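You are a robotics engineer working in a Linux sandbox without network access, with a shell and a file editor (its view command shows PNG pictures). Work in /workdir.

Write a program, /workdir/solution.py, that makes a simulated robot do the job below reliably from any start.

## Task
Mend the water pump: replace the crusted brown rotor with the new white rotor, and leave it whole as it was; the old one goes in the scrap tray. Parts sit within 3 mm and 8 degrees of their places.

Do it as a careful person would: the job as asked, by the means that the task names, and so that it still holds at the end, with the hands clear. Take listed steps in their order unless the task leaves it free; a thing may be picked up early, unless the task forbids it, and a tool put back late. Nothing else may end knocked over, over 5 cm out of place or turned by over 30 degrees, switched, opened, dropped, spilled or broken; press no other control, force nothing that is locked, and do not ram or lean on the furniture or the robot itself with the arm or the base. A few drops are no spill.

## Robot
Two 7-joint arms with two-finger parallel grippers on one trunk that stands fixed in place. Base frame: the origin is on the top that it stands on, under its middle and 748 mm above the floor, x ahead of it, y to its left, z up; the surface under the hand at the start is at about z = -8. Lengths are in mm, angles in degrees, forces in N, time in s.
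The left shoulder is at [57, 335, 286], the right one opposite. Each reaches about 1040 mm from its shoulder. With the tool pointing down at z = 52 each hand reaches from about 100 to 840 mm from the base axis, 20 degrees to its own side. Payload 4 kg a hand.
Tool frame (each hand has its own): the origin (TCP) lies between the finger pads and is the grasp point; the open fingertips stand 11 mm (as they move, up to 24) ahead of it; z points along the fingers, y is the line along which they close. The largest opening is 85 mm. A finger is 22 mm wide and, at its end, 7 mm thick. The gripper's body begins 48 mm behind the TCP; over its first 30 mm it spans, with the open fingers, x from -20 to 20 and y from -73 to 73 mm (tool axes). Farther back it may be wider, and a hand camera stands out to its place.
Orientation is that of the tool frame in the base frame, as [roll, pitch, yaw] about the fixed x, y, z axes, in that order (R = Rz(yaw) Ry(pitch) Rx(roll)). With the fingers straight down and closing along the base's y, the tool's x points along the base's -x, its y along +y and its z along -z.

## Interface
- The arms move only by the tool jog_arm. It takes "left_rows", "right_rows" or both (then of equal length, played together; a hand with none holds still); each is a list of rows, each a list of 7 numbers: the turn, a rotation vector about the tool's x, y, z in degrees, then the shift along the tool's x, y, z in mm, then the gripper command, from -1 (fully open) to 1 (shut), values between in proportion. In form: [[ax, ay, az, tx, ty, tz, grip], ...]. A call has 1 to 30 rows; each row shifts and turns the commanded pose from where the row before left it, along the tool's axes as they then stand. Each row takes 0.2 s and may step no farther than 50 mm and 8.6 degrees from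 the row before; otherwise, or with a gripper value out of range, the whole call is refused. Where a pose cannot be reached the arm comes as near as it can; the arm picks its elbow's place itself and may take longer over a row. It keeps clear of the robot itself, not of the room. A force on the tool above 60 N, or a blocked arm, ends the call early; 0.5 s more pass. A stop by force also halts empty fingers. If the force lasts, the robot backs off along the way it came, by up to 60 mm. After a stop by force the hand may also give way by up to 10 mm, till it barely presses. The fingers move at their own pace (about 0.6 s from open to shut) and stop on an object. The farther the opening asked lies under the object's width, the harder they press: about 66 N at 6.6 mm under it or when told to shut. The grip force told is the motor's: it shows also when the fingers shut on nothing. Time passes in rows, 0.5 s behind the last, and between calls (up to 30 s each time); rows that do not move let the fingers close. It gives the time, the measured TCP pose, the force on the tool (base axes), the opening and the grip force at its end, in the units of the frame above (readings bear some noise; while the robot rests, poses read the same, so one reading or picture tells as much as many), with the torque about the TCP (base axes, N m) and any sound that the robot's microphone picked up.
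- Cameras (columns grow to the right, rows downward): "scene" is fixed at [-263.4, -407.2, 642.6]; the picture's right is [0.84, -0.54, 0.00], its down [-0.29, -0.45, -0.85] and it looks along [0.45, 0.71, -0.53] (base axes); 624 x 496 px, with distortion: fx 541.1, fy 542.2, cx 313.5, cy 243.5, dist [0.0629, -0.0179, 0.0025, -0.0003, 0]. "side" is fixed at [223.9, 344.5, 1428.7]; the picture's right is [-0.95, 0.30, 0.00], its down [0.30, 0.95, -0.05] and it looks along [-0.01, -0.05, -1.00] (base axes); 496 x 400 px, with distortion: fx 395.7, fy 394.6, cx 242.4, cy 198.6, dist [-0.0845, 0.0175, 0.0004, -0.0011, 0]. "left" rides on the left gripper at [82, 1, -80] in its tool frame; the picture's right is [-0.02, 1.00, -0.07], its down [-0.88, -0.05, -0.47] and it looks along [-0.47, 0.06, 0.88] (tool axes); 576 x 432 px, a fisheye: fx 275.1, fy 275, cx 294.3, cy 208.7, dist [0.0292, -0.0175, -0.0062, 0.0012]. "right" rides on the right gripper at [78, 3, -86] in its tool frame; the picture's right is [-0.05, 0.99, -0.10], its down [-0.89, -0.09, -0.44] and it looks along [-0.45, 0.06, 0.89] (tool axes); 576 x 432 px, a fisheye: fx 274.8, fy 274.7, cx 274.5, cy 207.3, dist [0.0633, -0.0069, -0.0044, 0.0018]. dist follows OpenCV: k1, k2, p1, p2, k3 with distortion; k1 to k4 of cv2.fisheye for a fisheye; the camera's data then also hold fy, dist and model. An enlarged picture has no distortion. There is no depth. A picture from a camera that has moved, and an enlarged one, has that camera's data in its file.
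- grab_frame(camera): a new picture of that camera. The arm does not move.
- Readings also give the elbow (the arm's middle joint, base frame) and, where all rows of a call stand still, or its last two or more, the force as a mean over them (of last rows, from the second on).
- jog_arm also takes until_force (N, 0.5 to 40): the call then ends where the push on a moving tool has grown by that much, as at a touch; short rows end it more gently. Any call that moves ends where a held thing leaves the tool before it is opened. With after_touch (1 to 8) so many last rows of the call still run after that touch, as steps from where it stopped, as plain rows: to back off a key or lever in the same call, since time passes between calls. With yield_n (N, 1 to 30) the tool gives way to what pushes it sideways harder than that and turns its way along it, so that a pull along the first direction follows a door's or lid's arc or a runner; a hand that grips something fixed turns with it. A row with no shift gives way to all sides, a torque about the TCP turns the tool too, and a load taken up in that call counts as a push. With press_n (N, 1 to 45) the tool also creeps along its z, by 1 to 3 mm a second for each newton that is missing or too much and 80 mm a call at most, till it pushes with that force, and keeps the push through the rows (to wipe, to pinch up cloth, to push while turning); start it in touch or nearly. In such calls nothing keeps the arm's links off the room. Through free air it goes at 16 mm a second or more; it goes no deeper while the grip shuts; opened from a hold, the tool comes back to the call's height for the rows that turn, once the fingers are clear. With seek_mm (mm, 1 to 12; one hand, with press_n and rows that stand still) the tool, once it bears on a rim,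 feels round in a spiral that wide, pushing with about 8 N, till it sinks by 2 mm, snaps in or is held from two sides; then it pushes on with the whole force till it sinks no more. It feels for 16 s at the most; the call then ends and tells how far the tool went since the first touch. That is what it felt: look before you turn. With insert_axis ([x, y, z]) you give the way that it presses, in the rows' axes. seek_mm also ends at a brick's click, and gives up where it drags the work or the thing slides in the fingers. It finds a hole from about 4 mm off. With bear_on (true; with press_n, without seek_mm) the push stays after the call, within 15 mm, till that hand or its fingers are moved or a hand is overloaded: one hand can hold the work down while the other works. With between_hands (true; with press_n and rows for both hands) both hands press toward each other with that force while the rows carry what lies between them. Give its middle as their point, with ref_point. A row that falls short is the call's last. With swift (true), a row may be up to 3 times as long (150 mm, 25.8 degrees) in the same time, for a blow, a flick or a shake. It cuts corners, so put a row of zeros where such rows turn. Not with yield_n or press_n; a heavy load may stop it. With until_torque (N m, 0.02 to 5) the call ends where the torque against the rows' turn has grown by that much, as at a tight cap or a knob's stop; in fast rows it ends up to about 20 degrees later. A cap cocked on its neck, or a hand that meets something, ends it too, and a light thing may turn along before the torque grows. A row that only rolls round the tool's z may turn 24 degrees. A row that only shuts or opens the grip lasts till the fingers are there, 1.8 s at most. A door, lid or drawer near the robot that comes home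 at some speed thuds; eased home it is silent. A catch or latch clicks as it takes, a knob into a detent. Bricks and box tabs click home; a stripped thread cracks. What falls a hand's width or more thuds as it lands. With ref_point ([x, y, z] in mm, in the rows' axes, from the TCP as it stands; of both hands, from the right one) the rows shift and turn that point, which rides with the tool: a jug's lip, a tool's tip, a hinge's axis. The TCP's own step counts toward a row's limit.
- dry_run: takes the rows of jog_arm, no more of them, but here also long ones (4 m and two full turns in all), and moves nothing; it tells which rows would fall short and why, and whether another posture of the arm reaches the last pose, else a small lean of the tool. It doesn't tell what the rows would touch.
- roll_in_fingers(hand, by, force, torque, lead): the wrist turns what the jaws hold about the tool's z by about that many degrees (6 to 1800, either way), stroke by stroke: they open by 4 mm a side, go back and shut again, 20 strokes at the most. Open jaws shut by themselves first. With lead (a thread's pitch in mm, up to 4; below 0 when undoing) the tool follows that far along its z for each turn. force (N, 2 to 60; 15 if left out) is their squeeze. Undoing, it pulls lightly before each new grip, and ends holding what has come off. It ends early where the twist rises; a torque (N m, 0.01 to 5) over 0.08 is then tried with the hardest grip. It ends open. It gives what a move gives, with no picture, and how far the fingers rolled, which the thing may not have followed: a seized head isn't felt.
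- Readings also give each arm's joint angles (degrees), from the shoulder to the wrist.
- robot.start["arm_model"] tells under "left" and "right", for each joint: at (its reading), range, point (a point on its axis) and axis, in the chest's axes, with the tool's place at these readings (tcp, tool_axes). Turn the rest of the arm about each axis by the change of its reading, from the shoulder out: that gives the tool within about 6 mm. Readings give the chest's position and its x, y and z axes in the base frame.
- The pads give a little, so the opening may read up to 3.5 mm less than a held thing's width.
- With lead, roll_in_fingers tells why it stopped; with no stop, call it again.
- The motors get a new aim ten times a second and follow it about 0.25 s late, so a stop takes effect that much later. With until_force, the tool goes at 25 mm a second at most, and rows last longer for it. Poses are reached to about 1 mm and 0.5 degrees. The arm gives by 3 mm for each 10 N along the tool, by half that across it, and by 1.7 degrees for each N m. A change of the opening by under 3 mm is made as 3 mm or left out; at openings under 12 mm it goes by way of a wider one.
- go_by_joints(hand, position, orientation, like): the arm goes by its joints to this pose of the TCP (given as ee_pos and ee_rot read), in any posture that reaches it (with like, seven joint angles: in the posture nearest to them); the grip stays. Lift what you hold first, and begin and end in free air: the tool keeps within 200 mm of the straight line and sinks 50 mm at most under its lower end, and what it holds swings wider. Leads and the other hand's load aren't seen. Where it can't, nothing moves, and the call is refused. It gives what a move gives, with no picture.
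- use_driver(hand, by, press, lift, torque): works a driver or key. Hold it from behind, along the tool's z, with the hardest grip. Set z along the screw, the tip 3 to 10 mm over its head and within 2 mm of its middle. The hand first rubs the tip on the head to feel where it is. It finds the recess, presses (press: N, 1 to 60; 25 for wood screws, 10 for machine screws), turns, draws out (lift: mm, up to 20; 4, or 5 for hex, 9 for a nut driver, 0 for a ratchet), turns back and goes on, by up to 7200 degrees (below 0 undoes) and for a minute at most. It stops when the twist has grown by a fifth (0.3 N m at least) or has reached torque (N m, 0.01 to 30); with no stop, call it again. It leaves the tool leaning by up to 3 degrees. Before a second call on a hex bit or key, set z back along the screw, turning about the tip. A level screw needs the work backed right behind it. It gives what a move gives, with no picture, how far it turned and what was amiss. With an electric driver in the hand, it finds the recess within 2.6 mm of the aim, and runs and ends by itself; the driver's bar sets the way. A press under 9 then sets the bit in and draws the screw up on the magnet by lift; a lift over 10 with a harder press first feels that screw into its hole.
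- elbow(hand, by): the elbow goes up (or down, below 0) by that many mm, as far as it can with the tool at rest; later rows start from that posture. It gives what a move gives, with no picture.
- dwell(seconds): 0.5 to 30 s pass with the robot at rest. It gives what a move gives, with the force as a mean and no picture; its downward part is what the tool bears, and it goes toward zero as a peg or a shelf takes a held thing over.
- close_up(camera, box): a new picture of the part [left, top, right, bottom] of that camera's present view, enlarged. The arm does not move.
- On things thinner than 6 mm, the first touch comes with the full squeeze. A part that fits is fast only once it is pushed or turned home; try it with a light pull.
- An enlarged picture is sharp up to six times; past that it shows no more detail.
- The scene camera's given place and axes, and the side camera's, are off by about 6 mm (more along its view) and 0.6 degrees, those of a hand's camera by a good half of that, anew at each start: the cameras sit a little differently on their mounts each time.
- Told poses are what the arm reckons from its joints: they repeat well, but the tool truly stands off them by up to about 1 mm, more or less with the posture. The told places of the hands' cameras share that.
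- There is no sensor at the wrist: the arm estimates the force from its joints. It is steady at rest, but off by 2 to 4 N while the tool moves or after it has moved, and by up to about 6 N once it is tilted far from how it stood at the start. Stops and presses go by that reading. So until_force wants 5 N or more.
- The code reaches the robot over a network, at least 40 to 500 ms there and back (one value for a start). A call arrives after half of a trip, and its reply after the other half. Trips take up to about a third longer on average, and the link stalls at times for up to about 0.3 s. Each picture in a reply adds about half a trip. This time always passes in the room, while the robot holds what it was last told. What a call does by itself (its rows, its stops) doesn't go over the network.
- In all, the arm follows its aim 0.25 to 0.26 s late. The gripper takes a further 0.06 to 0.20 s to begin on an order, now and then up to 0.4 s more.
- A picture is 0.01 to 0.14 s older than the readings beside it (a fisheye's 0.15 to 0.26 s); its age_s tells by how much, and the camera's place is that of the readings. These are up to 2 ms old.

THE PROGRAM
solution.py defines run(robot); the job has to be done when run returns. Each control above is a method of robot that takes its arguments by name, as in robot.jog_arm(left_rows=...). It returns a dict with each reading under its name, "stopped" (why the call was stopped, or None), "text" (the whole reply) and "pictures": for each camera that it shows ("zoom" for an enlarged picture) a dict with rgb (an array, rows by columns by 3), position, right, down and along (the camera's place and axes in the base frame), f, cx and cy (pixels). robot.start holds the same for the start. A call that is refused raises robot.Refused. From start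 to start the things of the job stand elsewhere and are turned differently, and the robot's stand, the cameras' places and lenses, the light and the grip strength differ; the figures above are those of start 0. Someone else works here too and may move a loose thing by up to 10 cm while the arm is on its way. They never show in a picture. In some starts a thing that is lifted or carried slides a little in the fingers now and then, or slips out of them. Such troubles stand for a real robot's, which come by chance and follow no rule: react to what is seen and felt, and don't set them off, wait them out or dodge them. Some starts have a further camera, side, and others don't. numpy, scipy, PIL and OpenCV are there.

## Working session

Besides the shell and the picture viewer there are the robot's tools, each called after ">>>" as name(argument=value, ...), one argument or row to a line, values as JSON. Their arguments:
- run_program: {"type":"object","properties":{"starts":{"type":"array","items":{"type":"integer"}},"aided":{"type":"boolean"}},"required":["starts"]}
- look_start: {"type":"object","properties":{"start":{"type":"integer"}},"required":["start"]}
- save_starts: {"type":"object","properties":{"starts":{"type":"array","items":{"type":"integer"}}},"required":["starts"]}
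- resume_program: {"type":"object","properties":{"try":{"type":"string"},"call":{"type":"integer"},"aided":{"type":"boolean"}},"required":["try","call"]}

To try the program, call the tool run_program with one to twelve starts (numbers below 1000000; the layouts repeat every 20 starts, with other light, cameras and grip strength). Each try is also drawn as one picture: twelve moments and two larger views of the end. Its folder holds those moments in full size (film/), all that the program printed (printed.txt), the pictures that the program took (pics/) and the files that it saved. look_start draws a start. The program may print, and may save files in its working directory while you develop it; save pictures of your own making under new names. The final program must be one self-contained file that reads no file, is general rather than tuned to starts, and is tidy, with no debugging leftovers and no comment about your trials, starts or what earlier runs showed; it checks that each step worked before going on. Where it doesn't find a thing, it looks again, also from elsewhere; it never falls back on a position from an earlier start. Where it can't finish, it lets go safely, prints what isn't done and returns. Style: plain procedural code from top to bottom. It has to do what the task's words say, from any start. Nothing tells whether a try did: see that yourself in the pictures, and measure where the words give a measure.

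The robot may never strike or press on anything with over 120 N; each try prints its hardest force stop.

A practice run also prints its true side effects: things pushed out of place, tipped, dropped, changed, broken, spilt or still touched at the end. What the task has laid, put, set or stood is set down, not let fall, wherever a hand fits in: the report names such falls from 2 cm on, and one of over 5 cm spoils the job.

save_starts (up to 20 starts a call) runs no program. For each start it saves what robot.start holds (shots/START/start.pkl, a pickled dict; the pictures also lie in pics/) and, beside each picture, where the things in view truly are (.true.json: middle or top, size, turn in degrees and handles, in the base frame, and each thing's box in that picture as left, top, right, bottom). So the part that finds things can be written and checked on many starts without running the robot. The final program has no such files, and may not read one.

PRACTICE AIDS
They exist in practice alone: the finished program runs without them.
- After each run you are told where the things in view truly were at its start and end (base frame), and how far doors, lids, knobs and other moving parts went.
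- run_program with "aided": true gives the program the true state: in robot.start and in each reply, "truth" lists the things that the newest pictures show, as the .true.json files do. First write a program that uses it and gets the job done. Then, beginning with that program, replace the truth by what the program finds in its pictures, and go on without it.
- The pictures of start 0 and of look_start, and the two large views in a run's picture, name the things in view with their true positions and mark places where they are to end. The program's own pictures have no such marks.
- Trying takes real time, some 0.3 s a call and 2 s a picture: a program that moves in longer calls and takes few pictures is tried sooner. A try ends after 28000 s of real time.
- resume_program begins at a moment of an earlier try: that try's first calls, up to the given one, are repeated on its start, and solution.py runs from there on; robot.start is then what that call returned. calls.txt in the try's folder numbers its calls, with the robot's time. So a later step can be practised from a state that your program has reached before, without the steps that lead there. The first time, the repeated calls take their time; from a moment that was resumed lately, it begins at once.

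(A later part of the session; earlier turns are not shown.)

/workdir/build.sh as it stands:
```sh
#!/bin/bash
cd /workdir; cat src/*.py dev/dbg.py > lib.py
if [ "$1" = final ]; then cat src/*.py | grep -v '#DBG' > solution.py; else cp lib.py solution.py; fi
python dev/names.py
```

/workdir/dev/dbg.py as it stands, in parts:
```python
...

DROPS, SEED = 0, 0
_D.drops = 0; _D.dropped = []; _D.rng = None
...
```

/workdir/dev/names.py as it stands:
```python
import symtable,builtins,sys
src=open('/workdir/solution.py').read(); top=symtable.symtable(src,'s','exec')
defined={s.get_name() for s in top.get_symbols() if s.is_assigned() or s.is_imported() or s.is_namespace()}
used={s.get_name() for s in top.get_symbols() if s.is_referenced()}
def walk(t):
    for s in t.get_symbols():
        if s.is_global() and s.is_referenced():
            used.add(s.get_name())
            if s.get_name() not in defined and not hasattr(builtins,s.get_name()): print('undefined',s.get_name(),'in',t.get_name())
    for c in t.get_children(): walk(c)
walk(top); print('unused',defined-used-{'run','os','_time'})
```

```bash
cd /workdir && ./L 038_start296 108 150 130 | grep -v -E "spots|scores" | grep -E "fit|UF|MISH|calib"; ./L 038_start295 61 66 200 | grep -v -E "spots|scores"; ./L 038_start300 186 206 130 | grep -v -E "spots|scores"; grep -E "STEP|spots" runs/038_start294/log.txt | cut -c1-100; ./L 038_start288 120 135 130 | grep fit
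```

```text
108 fit24 sight old rotor 0.87 <194.6 90.2 47.1 y-90 t0.0> d [0.4 0.0 0.0]
114 fit25 sight old rotor 0.56 <163.0 -58.4 32.2 y-120 t0.1> d [-0.8 -1.9 0.0]
114 fit26 tipped old rotor 0.86 <163.5 -56.8 35.5 y-120 t0.5> d [-0.2 -0.2 3.4]
117   . jog r t183 9 <163.8 -55.9 53.4 y60 t179.6> g24.8 q3=1 q7=-8 e3 UF
131 fit27 sight old rotor 0.17 <175.3 -72.4 12.5 y-119 t0.0> d [11.3 -16.4 15.4]
134 fit28 sight old rotor 0.11 <181.4 -74.5 2.9 y-101 t0.0> d [17.4 -18.5 5.9]
138 fit29 sight old rotor 0.11 <179.5 -74.0 7.0 y-97 t0.0> d [15.5 -18.0 10.0]
142 fit30 sight old rotor 0.12 <182.1 -74.1 -19.1 y-109 t0.0> d [18.1 -18.1 -16.1]
142 MISHAP the old rotor isn't where it seemed to be
61 fit12 identify new rotor 0.88 <135.0 230.5 -5.8 y32 t0.0> d [-8.7 -5.1 -0.3]
63   . jog r t96 10 <137.2 227.7 306.3 y82 t179.6> g85.2 q3=-8 q7=-2 e22 
64   . jog r t97 2 <137.7 227.4 306.7 y82 t179.6> g85.2 q3=-8 q7=-2 e21 
64 MISHAP a pose was out of reach
64 STEP open_pump
65   . go_ r t99 0 <137.3 227.5 306.6 y82 t179.5> g85.2 q3=-1 q7=-0 e8 
66   .dry right hand would fall short: row 2 (row 2: the arm would meet the other arm; short by 4.0 mm and 1.0 degrees; no clear posture reaches the last pose from here; it does with the tool turned b
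66 no way right <135.0 230.5 304.6 y82 t180.0>

186   . jog r t336 7 <290.0 -329.9 219.2 y7 t179.9> g43.2 q3=1 q7=7 e6 
187   . go_ r t340 0 <125.6 -110.1 220.0 y75 t179.9> g43.2 q3=-3 q7=2 e4 
189   . jog r t343 10 <165.0 18.2 105.3 y75 t179.9> g43.2 q3=-2 q7=1 e9 
190 fit48 sight new rotor 0.91 <162.5 17.6 -8.1 y-105 t0.0> d [-1.5 -0.4 0.0]
191   . jog r t344 2 <162.1 17.7 105.8 y75 t179.9> g43.2 q3=-2 q7=0 e10 
192   . jog r t348 12 <161.7 18.1 50.6 y75 t179.9> g43.2 q3=-1 q7=-1 e10 
193   . jog r t348 1 <161.7 18.3 50.7 y75 t179.9> g43.2 q3=-1 q7=-1 e10 
194 fit49 sight new rotor 0.14 <159.3 20.0 -8.1 y-74 t0.0> d [-3.2 2.4 0.0]
194 fit50 tipped new rotor 0.16 <162.2 20.1 -8.3 y-104 t6.0> d [-0.3 2.5 -0.1]
194 MISHAP the new rotor doesn't show between the fingers
194 STEP close_pump
195   . jog r t351 7 <161.6 18.1 106.4 y75 t179.9> g43.2 q3=-2 q7=-0 e11 
197   . jog r t354 11 <162.4 17.4 105.7 y15 t179.7> g43.2 q3=15 q7=-47 e30 
198 fit51 sight new rotor 0.07 <150.5 8.0 -8.1 y-115 t0.0> d [-12.0 -9.6 0.0]
198 fit52 tipped new rotor 0.11 <150.2 15.4 4.0 y-106 t1.7> d [-12.4 -2.2 12.2]
198 MISHAP the new rotor isn't where it was
198 STEP close_pump
199   . jog r t358 7 <163.2 17.3 160.8 y15 t179.6> g43.2 q3=17 q7=-50 e24 
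200   . go_ r t360 0 <162.7 17.0 160.3 y15 t179.7> g43.2 q3=0 q7=-58 e5 
202   . jog r t364 15 <163.0 17.8 302.3 y73 t180.0> g43.2 q3=-8 q7=-1 e13 
204 fit53 identify new rotor 0.87 <82.3 3.6 -7.5 y-104 t0.0> d [-20.6 8.2 0.6]
206   . jog r t371 11 <106.6 7.4 302.2 y18 t161.7> g43.2 q3=-2 q7=-48 e8 

3 STEP find_pump
41 STEP find_tray
47 STEP open_pump
52 spots [300.9 -139.8 2.7]
66 spots [424.4 25.7 3.1] [372.3 -20.6 4.8] [424.4 25.7 5.0] [351.1 95.2 5.6] [428.2 -80.4 6.3] [428
92 spots [11.7 151.9 -7.7] [58.0 99.8 0.3] [96.6 78.6 5.2] [173.4 -118.7 11.2] [422.7 -197.3 16.5] [
133 STEP scrap_old_rotor
207 STEP close_pump
320 STEP scrap_old_rotor
124 fit23 sight new rotor 0.81 <146.9 250.9 -1.5 y30 t0.0> d [1.2 -0.7 0.0]
124 fit24 tipped new rotor 0.82 <147.0 251.2 -1.3 y30 t0.3> d [1.3 -0.5 0.2]
127 fit25 sight new rotor 0.48 <146.5 250.9 -1.5 y30 t0.0> d [-0.4 -0.0 0.0]
127 fit26 tipped new rotor 0.47 <146.6 251.3 -1.3 y30 t0.4> d [-0.3 0.3 0.2]
131 fit27 sight new rotor 0.82 <147.1 251.1 -1.5 y30 t0.0> d [0.2 0.1 0.0]
131 fit28 tipped new rotor 0.82 <147.3 251.1 -1.3 y30 t0.1> d [0.3 0.2 0.2]
134 fit29 sight new rotor 0.44 <147.2 251.2 -1.5 y30 t0.0> d [0.1 0.2 0.0]
134 fit30 tipped new rotor 0.45 <146.5 251.2 -1.9 y30 t0.3> d [-0.7 0.1 -0.5]
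```

```bash
cd /workdir && sed -i 's/^DROPS, SEED = 0, 0/DROPS, SEED = 2, 0/' dev/dbg.py && ./build.sh
```

```text
unused set()
```

>>> run_program(
  starts=[264,276,301,302,303,304,305,307,308,310,312,313],
)

```text
start 264: the program ran to its end; ended at 444 s after 280 calls; force stops 0; side effects: none; picture: runs/039_start264/film.png
truly, at the start (base frame, mm): new white rotor middle [260.0, 73.0, 15.0], turned -145.0 degrees; filter ring middle [254.0, -65.0, 99.0], turned -75.0 degrees; chamber cover middle [254.0, -65.0, 87.0], turned -75.0 degrees; strainer middle [254.0, -65.0, 89.0], turned -75.0 degrees; pump scrap top [204.0, -301.0, -6.0], turned -105.0 degrees; pump leaflet middle [550.0, -61.0, 128.0], turned -60.0 degrees; scrap tray middle [204.0, -301.0, 4.0], turned -105.0 degrees
truly, at the end (base frame, mm): new white rotor middle [254.0, -65.0, 65.0], turned 48.0 degrees; filter ring middle [254.0, -65.0, 99.0], turned -76.0 degrees; chamber cover middle [254.0, -65.0, 87.0], turned -76.0 degrees; strainer middle [254.0, -65.0, 89.0], turned -75.0 degrees; crusted brown rotor middle [206.0, -303.0, 18.0], turned -80.0 degrees; pump scrap top [204.0, -301.0, -6.0], turned -105.0 degrees; scrap tray middle [204.0, -301.0, 4.0], turned -105.0 degrees; pump leaflet middle [550.0, -61.0, 128.0], turned -60.0 degrees
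The pump is mended and the old rotor is in the scrap tray.
calls 280 t 443.9 | mishaps 143:new rotor L

start 276: the program ran to its end; ended at 1415 s after 648 calls; force stops 0; side effects: pump strainer on the floor; picture: runs/039_start276/film.png
truly, at the start (base frame, mm): new white rotor middle [296.0, 255.0, 21.0], turned -148.0 degrees; filter ring middle [194.0, 90.0, 105.0], turned -89.0 degrees; chamber cover middle [194.0, 90.0, 93.0], turned -89.0 degrees; strainer middle [194.0, 90.0, 95.0], turned -89.0 degrees; pump scrap top [102.0, -174.0, 1.0], turned -104.0 degrees; pump leaflet middle [538.0, 127.0, 120.0], turned -89.0 degrees; rotor rest middle [212.0, 428.0, 5.0], turned -74.0 degrees
truly, at the end (base frame, mm): filter ring middle [195.0, 90.0, 105.0], turned -89.0 degrees; chamber cover middle [194.0, 90.0, 93.0], turned -89.0 degrees; strainer middle [540.0, -1116.0, -717.0], turned -73.0 degrees; crusted brown rotor middle [102.0, -174.0, 25.0], turned -80.0 degrees; pump scrap top [102.0, -174.0, 1.0], turned -104.0 degrees; rotor rest middle [212.0, 428.0, 5.0], turned -74.0 degrees
Stopped, as the strainer is nowhere to be seen. Not done: the strainer isn't fitted.
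calls 645 t 1392.4 | mishaps 190:new rotor L 292:strainer L 347:strainer L 645:strainer is nowhere to be seen

start 301: the program ran to its end; ended at 508 s after 302 calls; force stops 0; side effects: none; picture: runs/039_start301/film.png
truly, at the start (base frame, mm): new white rotor middle [165.0, 297.0, 21.0], turned -136.0 degrees; strainer middle [274.0, 106.0, 95.0], turned -101.0 degrees; pump scrap top [122.0, -123.0, 1.0], turned -71.0 degrees; pump leaflet middle [545.0, 52.0, 126.0], turned -99.0 degrees; rotor rest middle [347.0, 389.0, 5.0], turned -103.0 degrees
truly, at the end (base frame, mm): new white rotor middle [274.0, 106.0, 71.0], turned 81.0 degrees; filter ring middle [273.0, 107.0, 105.0], turned -120.0 degrees; chamber cover middle [274.0, 106.0, 93.0], turned -123.0 degrees; strainer middle [274.0, 106.0, 95.0], turned -83.0 degrees; crusted brown rotor middle [120.0, -130.0, 25.0], turned -160.0 degrees; pump scrap top [122.0, -123.0, 1.0], turned -71.0 degrees; scrap tray middle [122.0, -123.0, 11.0], turned -71.0 degrees; rotor rest middle [347.0, 389.0, 5.0], turned -103.0 degrees
The pump is mended and the old rotor is in the scrap tray.
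calls 302 t 507.4 | mishaps 146:new rotor L 227:cover with ring L 266:strainer isn't where it was

start 302: the program ran to its end; ended at 659 s after 292 calls; force stops 0; side effects: none; picture: runs/039_start302/film.png
truly, at the start (base frame, mm): new white rotor middle [188.0, 296.0, 22.0], turned 156.0 degrees; filter ring middle [209.0, 118.0, 106.0], turned -89.0 degrees; chamber cover middle [209.0, 118.0, 94.0], turned -89.0 degrees; strainer middle [209.0, 118.0, 96.0], turned -89.0 degrees; pump scrap top [206.0, -155.0, 2.0], turned -78.0 degrees; pump leaflet middle [496.0, 53.0, 131.0], turned -82.0 degrees; rotor rest middle [224.0, 459.0, 6.0], turned -89.0 degrees; scrap tray middle [206.0, -155.0, 13.0], turned -78.0 degrees
truly, at the end (base frame, mm): new white rotor middle [208.0, 118.0, 72.0], turned -88.0 degrees; filter ring middle [209.0, 118.0, 106.0], turned -90.0 degrees; chamber cover middle [209.0, 118.0, 94.0], turned -90.0 degrees; strainer middle [209.0, 118.0, 96.0], turned -89.0 degrees; crusted brown rotor middle [204.0, -162.0, 26.0], turned -120.0 degrees; pump scrap top [206.0, -155.0, 2.0], turned -78.0 degrees; rotor rest middle [224.0, 459.0, 6.0], turned -89.0 degrees; scrap tray middle [206.0, -155.0, 13.0], turned -78.0 degrees; pump leaflet middle [505.0, 53.0, 131.0], turned -83.0 degrees
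The pump is mended and the old rotor is in the scrap tray.
calls 292 t 658.0 | mishaps 116:old rotor isn't where it was 143:new rotor L

start 303: the program ran to its end; ended at 739 s after 400 calls; force stops 0; side effects: none; picture: runs/039_start303/film.png
truly, at the start (base frame, mm): new white rotor middle [247.0, 204.0, 17.0], turned 140.0 degrees; filter ring middle [211.0, 98.0, 101.0], turned -97.0 degrees; chamber cover middle [211.0, 98.0, 89.0], turned -97.0 degrees; strainer middle [211.0, 98.0, 91.0], turned -97.0 degrees; pump scrap top [220.0, -134.0, -3.0], turned -78.0 degrees; pump leaflet middle [494.0, 125.0, 137.0], turned -90.0 degrees; scrap tray middle [220.0, -134.0, 6.0], turned -78.0 degrees
truly, at the end (base frame, mm): new white rotor middle [210.0, 98.0, 67.0], turned -36.0 degrees; filter ring middle [211.0, 98.0, 101.0], turned -96.0 degrees; chamber cover middle [211.0, 98.0, 89.0], turned -96.0 degrees; strainer middle [211.0, 98.0, 91.0], turned -90.0 degrees; crusted brown rotor middle [222.0, -133.0, 21.0], turned -180.0 degrees; pump scrap top [220.0, -134.0, -3.0], turned -78.0 degrees; scrap tray middle [220.0, -134.0, 6.0], turned -78.0 degrees; rotor rest middle [197.0, 427.0, 1.0], turned -126.0 degrees; pump leaflet middle [494.0, 125.0, 137.0], turned -90.0 degrees
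The pump is mended and the old rotor is in the scrap tray.
calls 400 t 738.1 | mishaps 114:old rotor L 161:new rotor L 214:new rotor L 232:new rotor L 311:new rotor has slid in fingers

start 304: the program ran to its end; ended at 410 s after 252 calls; force stops 0; side effects: none; picture: runs/039_start304/film.png
truly, at the start (base frame, mm): new white rotor middle [260.0, 73.0, 15.0], turned -145.0 degrees; filter ring middle [254.0, -65.0, 99.0], turned -75.0 degrees; chamber cover middle [254.0, -65.0, 87.0], turned -75.0 degrees; strainer middle [254.0, -65.0, 89.0], turned -75.0 degrees; pump scrap top [204.0, -301.0, -6.0], turned -105.0 degrees; pump leaflet middle [550.0, -61.0, 128.0], turned -60.0 degrees; scrap tray middle [204.0, -301.0, 4.0], turned -105.0 degrees
truly, at the end (base frame, mm): new white rotor middle [253.0, -65.0, 65.0], turned -131.0 degrees; filter ring middle [253.0, -65.0, 99.0], turned -78.0 degrees; chamber cover middle [254.0, -65.0, 87.0], turned -78.0 degrees; strainer middle [254.0, -65.0, 89.0], turned -75.0 degrees; crusted brown rotor middle [212.0, -289.0, 8.0], turned 2.0 degrees; pump scrap top [206.0, -285.0, -6.0], turned -103.0 degrees; scrap tray middle [206.0, -285.0, 4.0], turned -103.0 degrees; pump leaflet middle [550.0, -61.0, 128.0], turned -60.0 degrees
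The pump is mended and the old rotor is in the scrap tray.
calls 252 t 409.8 | mishaps 111:old rotor L 190:cover with ring L

start 305: the program ran to its end; ended at 286 s after 193 calls; force stops 0; side effects: none; picture: runs/039_start305/film.png
truly, at the start (base frame, mm): new white rotor middle [153.0, 148.0, 21.0], turned -27.0 degrees; filter ring middle [220.0, 191.0, 105.0], turned -79.0 degrees; chamber cover middle [220.0, 191.0, 93.0], turned -79.0 degrees; strainer middle [220.0, 191.0, 95.0], turned -79.0 degrees; pump scrap top [173.0, -35.0, 1.0], turned -48.0 degrees; pump leaflet middle [476.0, 222.0, 139.0], turned -69.0 degrees; scrap tray middle [173.0, -35.0, 11.0], turned -48.0 degrees; rotor rest middle [102.0, 484.0, 5.0], turned -132.0 degrees
truly, at the end (base frame, mm): new white rotor middle [220.0, 190.0, 71.0], turned 42.0 degrees; filter ring middle [220.0, 191.0, 105.0], turned -78.0 degrees; chamber cover middle [220.0, 191.0, 93.0], turned -78.0 degrees; strainer middle [220.0, 191.0, 95.0], turned -79.0 degrees; crusted brown rotor middle [172.0, -32.0, 25.0], turned -120.0 degrees; pump scrap top [173.0, -35.0, 1.0], turned -48.0 degrees; scrap tray middle [173.0, -35.0, 11.0], turned -48.0 degrees; pump leaflet middle [476.0, 222.0, 139.0], turned -69.0 degrees; rotor rest middle [102.0, 484.0, 5.0], turned -132.0 degrees
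The pump is mended and the old rotor is in the scrap tray.
calls 193 t 285.6 | mishaps

start 307: the program ran to its end; ended at 698 s after 441 calls; force stops 0; side effects: none; picture: runs/039_start307/film.png
truly, at the start (base frame, mm): new white rotor middle [190.0, 245.0, 19.0], turned -93.0 degrees; filter ring middle [199.0, 104.0, 103.0], turned -90.0 degrees; chamber cover middle [199.0, 104.0, 91.0], turned -90.0 degrees; strainer middle [199.0, 104.0, 93.0], turned -90.0 degrees; pump scrap top [231.0, -178.0, -1.0], turned -73.0 degrees; pump leaflet middle [514.0, 63.0, 125.0], turned -80.0 degrees; scrap tray middle [231.0, -178.0, 10.0], turned -73.0 degrees
truly, at the end (base frame, mm): new white rotor middle [199.0, 105.0, 69.0], turned 93.0 degrees; filter ring middle [199.0, 105.0, 103.0], turned -91.0 degrees; chamber cover middle [199.0, 104.0, 91.0], turned -91.0 degrees; strainer middle [199.0, 104.0, 93.0], turned -90.0 degrees; crusted brown rotor middle [234.0, -175.0, 12.0], turned -52.0 degrees; pump scrap top [232.0, -175.0, -1.0], turned -73.0 degrees; scrap tray middle [232.0, -175.0, 10.0], turned -73.0 degrees; rotor rest middle [180.0, 352.0, 3.0], turned -105.0 degrees; pump leaflet middle [514.0, 63.0, 125.0], turned -80.0 degrees
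The pump is mended and the old rotor is in the scrap tray.
calls 441 t 697.9 | mishaps 114:old rotor L 206:fingers met something on their way to old  265:new rotor isn't where it was 313:new rotor L

start 308: the program ran to its end; ended at 596 s after 287 calls; force stops 0; side effects: none; picture: runs/039_start308/film.png
truly, at the start (base frame, mm): new white rotor middle [148.0, 251.0, 22.0], turned 31.0 degrees; filter ring middle [212.0, 263.0, 106.0], turned -82.0 degrees; chamber cover middle [212.0, 263.0, 94.0], turned -82.0 degrees; strainer middle [212.0, 263.0, 96.0], turned -82.0 degrees; pump scrap top [136.0, -65.0, 1.0], turned -122.0 degrees; pump leaflet middle [448.0, 355.0, 140.0], turned -74.0 degrees; scrap tray middle [136.0, -65.0, 11.0], turned -122.0 degrees
truly, at the end (base frame, mm): new white rotor middle [212.0, 262.0, 72.0], turned -20.0 degrees; filter ring middle [212.0, 263.0, 106.0], turned -82.0 degrees; chamber cover middle [212.0, 263.0, 94.0], turned -82.0 degrees; strainer middle [212.0, 263.0, 96.0], turned -82.0 degrees; crusted brown rotor middle [140.0, -59.0, 15.0], turned -123.0 degrees; pump scrap top [136.0, -65.0, 1.0], turned -122.0 degrees; rotor rest middle [112.0, 583.0, 6.0], turned -42.0 degrees; scrap tray middle [136.0, -65.0, 11.0], turned -122.0 degrees; pump leaflet middle [448.0, 355.0, 140.0], turned -74.0 degrees
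The pump is mended and the old rotor is in the scrap tray.
calls 287 t 595.3 | mishaps 75:cover with ring doesn't show between f 110:old rotor L 152:new rotor doesn't show between fingers 165:new rotor L

start 310: the program ran to its end; ended at 725 s after 402 calls; force stops 0; side effects: none; picture: runs/039_start310/film.png
truly, at the start (base frame, mm): new white rotor middle [150.0, 269.0, 20.0], turned 102.0 degrees; filter ring middle [201.0, 130.0, 105.0], turned -78.0 degrees; chamber cover middle [201.0, 130.0, 93.0], turned -78.0 degrees; strainer middle [201.0, 130.0, 95.0], turned -78.0 degrees; pump scrap top [193.0, -214.0, 1.0], turned -50.0 degrees; pump leaflet middle [475.0, 229.0, 138.0], turned -80.0 degrees; scrap tray middle [193.0, -214.0, 11.0], turned -50.0 degrees
truly, at the end (base frame, mm): new white rotor middle [201.0, 130.0, 70.0], turned 163.0 degrees; filter ring middle [202.0, 130.0, 105.0], turned -78.0 degrees; chamber cover middle [201.0, 130.0, 93.0], turned -78.0 degrees; strainer middle [201.0, 130.0, 95.0], turned -78.0 degrees; crusted brown rotor middle [198.0, -212.0, 13.0], turned -37.0 degrees; pump scrap top [193.0, -215.0, 1.0], turned -50.0 degrees; scrap tray middle [193.0, -215.0, 11.0], turned -50.0 degrees
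The pump is mended and the old rotor is in the scrap tray.
calls 402 t 724.5 | mishaps 109:old rotor L 220:new rotor L

start 312: the program ran to its end; ended at 525 s after 325 calls; force stops 0; side effects: none; picture: runs/039_start312/film.png
truly, at the start (base frame, mm): new white rotor middle [113.0, 168.0, 16.0], turned 178.0 degrees; strainer middle [185.0, 130.0, 90.0], turned -76.0 degrees; pump scrap top [256.0, -206.0, -4.0], turned -85.0 degrees; pump leaflet middle [492.0, 253.0, 124.0], turned -80.0 degrees; scrap tray middle [256.0, -206.0, 5.0], turned -85.0 degrees
truly, at the end (base frame, mm): new white rotor middle [185.0, 129.0, 66.0], turned 48.0 degrees; filter ring middle [185.0, 130.0, 100.0], turned -76.0 degrees; chamber cover middle [185.0, 130.0, 88.0], turned -76.0 degrees; strainer middle [185.0, 130.0, 90.0], turned -75.0 degrees; crusted brown rotor middle [260.0, -200.0, 9.0], turned -84.0 degrees; pump scrap top [256.0, -206.0, -4.0], turned -85.0 degrees; rotor rest middle [59.0, 483.0, 0.0], turned -126.0 degrees; scrap tray middle [256.0, -206.0, 5.0], turned -85.0 degrees
The pump is mended and the old rotor is in the scrap tray.
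calls 324 t 525.2 | mishaps 115:old rotor L 203:new rotor L

start 313: the program ran to its end; ended at 584 s after 302 calls; force stops 0; side effects: none; picture: runs/039_start313/film.png
truly, at the start (base frame, mm): new white rotor middle [85.0, 223.0, 21.0], turned 78.0 degrees; filter ring middle [165.0, 140.0, 106.0], turned -76.0 degrees; chamber cover middle [165.0, 140.0, 94.0], turned -76.0 degrees; strainer middle [165.0, 140.0, 96.0], turned -76.0 degrees; pump scrap top [182.0, -52.0, 1.0], turned -90.0 degrees; pump leaflet middle [410.0, 312.0, 124.0], turned -61.0 degrees; scrap tray middle [182.0, -52.0, 11.0], turned -90.0 degrees
truly, at the end (base frame, mm): new white rotor middle [166.0, 141.0, 71.0], turned 45.0 degrees; filter ring middle [165.0, 140.0, 106.0], turned -78.0 degrees; chamber cover middle [165.0, 140.0, 94.0], turned -77.0 degrees; strainer middle [165.0, 140.0, 96.0], turned -74.0 degrees; crusted brown rotor middle [183.0, -48.0, 25.0], turned -180.0 degrees; pump scrap top [182.0, -52.0, 1.0], turned -90.0 degrees; rotor rest middle [114.0, 490.0, 5.0], turned -127.0 degrees; scrap tray middle [182.0, -52.0, 11.0], turned -90.0 degrees
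The pump is mended and the old rotor is in the scrap tray.
calls 302 t 584.0 | mishaps 126:new rotor isn't where it was 173:new rotor L
```

```bash
cd /workdir && cat build.sh && ./build.sh final && wc solution.py && python -m py_compile solution.py && awk 'length>120' solution.py | wc -l; grep -n -i "DBG\|\blog(\|debug\|truth\|open(\|imwrite\|pickle\|DROPS" solution.py
```

```text
#!/bin/bash
cd /workdir; cat src/*.py dev/dbg.py > lib.py
if [ "$1" = final ]; then cat src/*.py | grep -v '#DBG' > solution.py; else cp lib.py solution.py; fi
python dev/names.py
unused set()
 1791 10992 84769 solution.py
0
862:    colours = sample(np.log(picture["rgb"].astype(np.float32) + 8), pixels)
1143:    colours = np.log(picture["rgb"].astype(np.float32) + 25)
```

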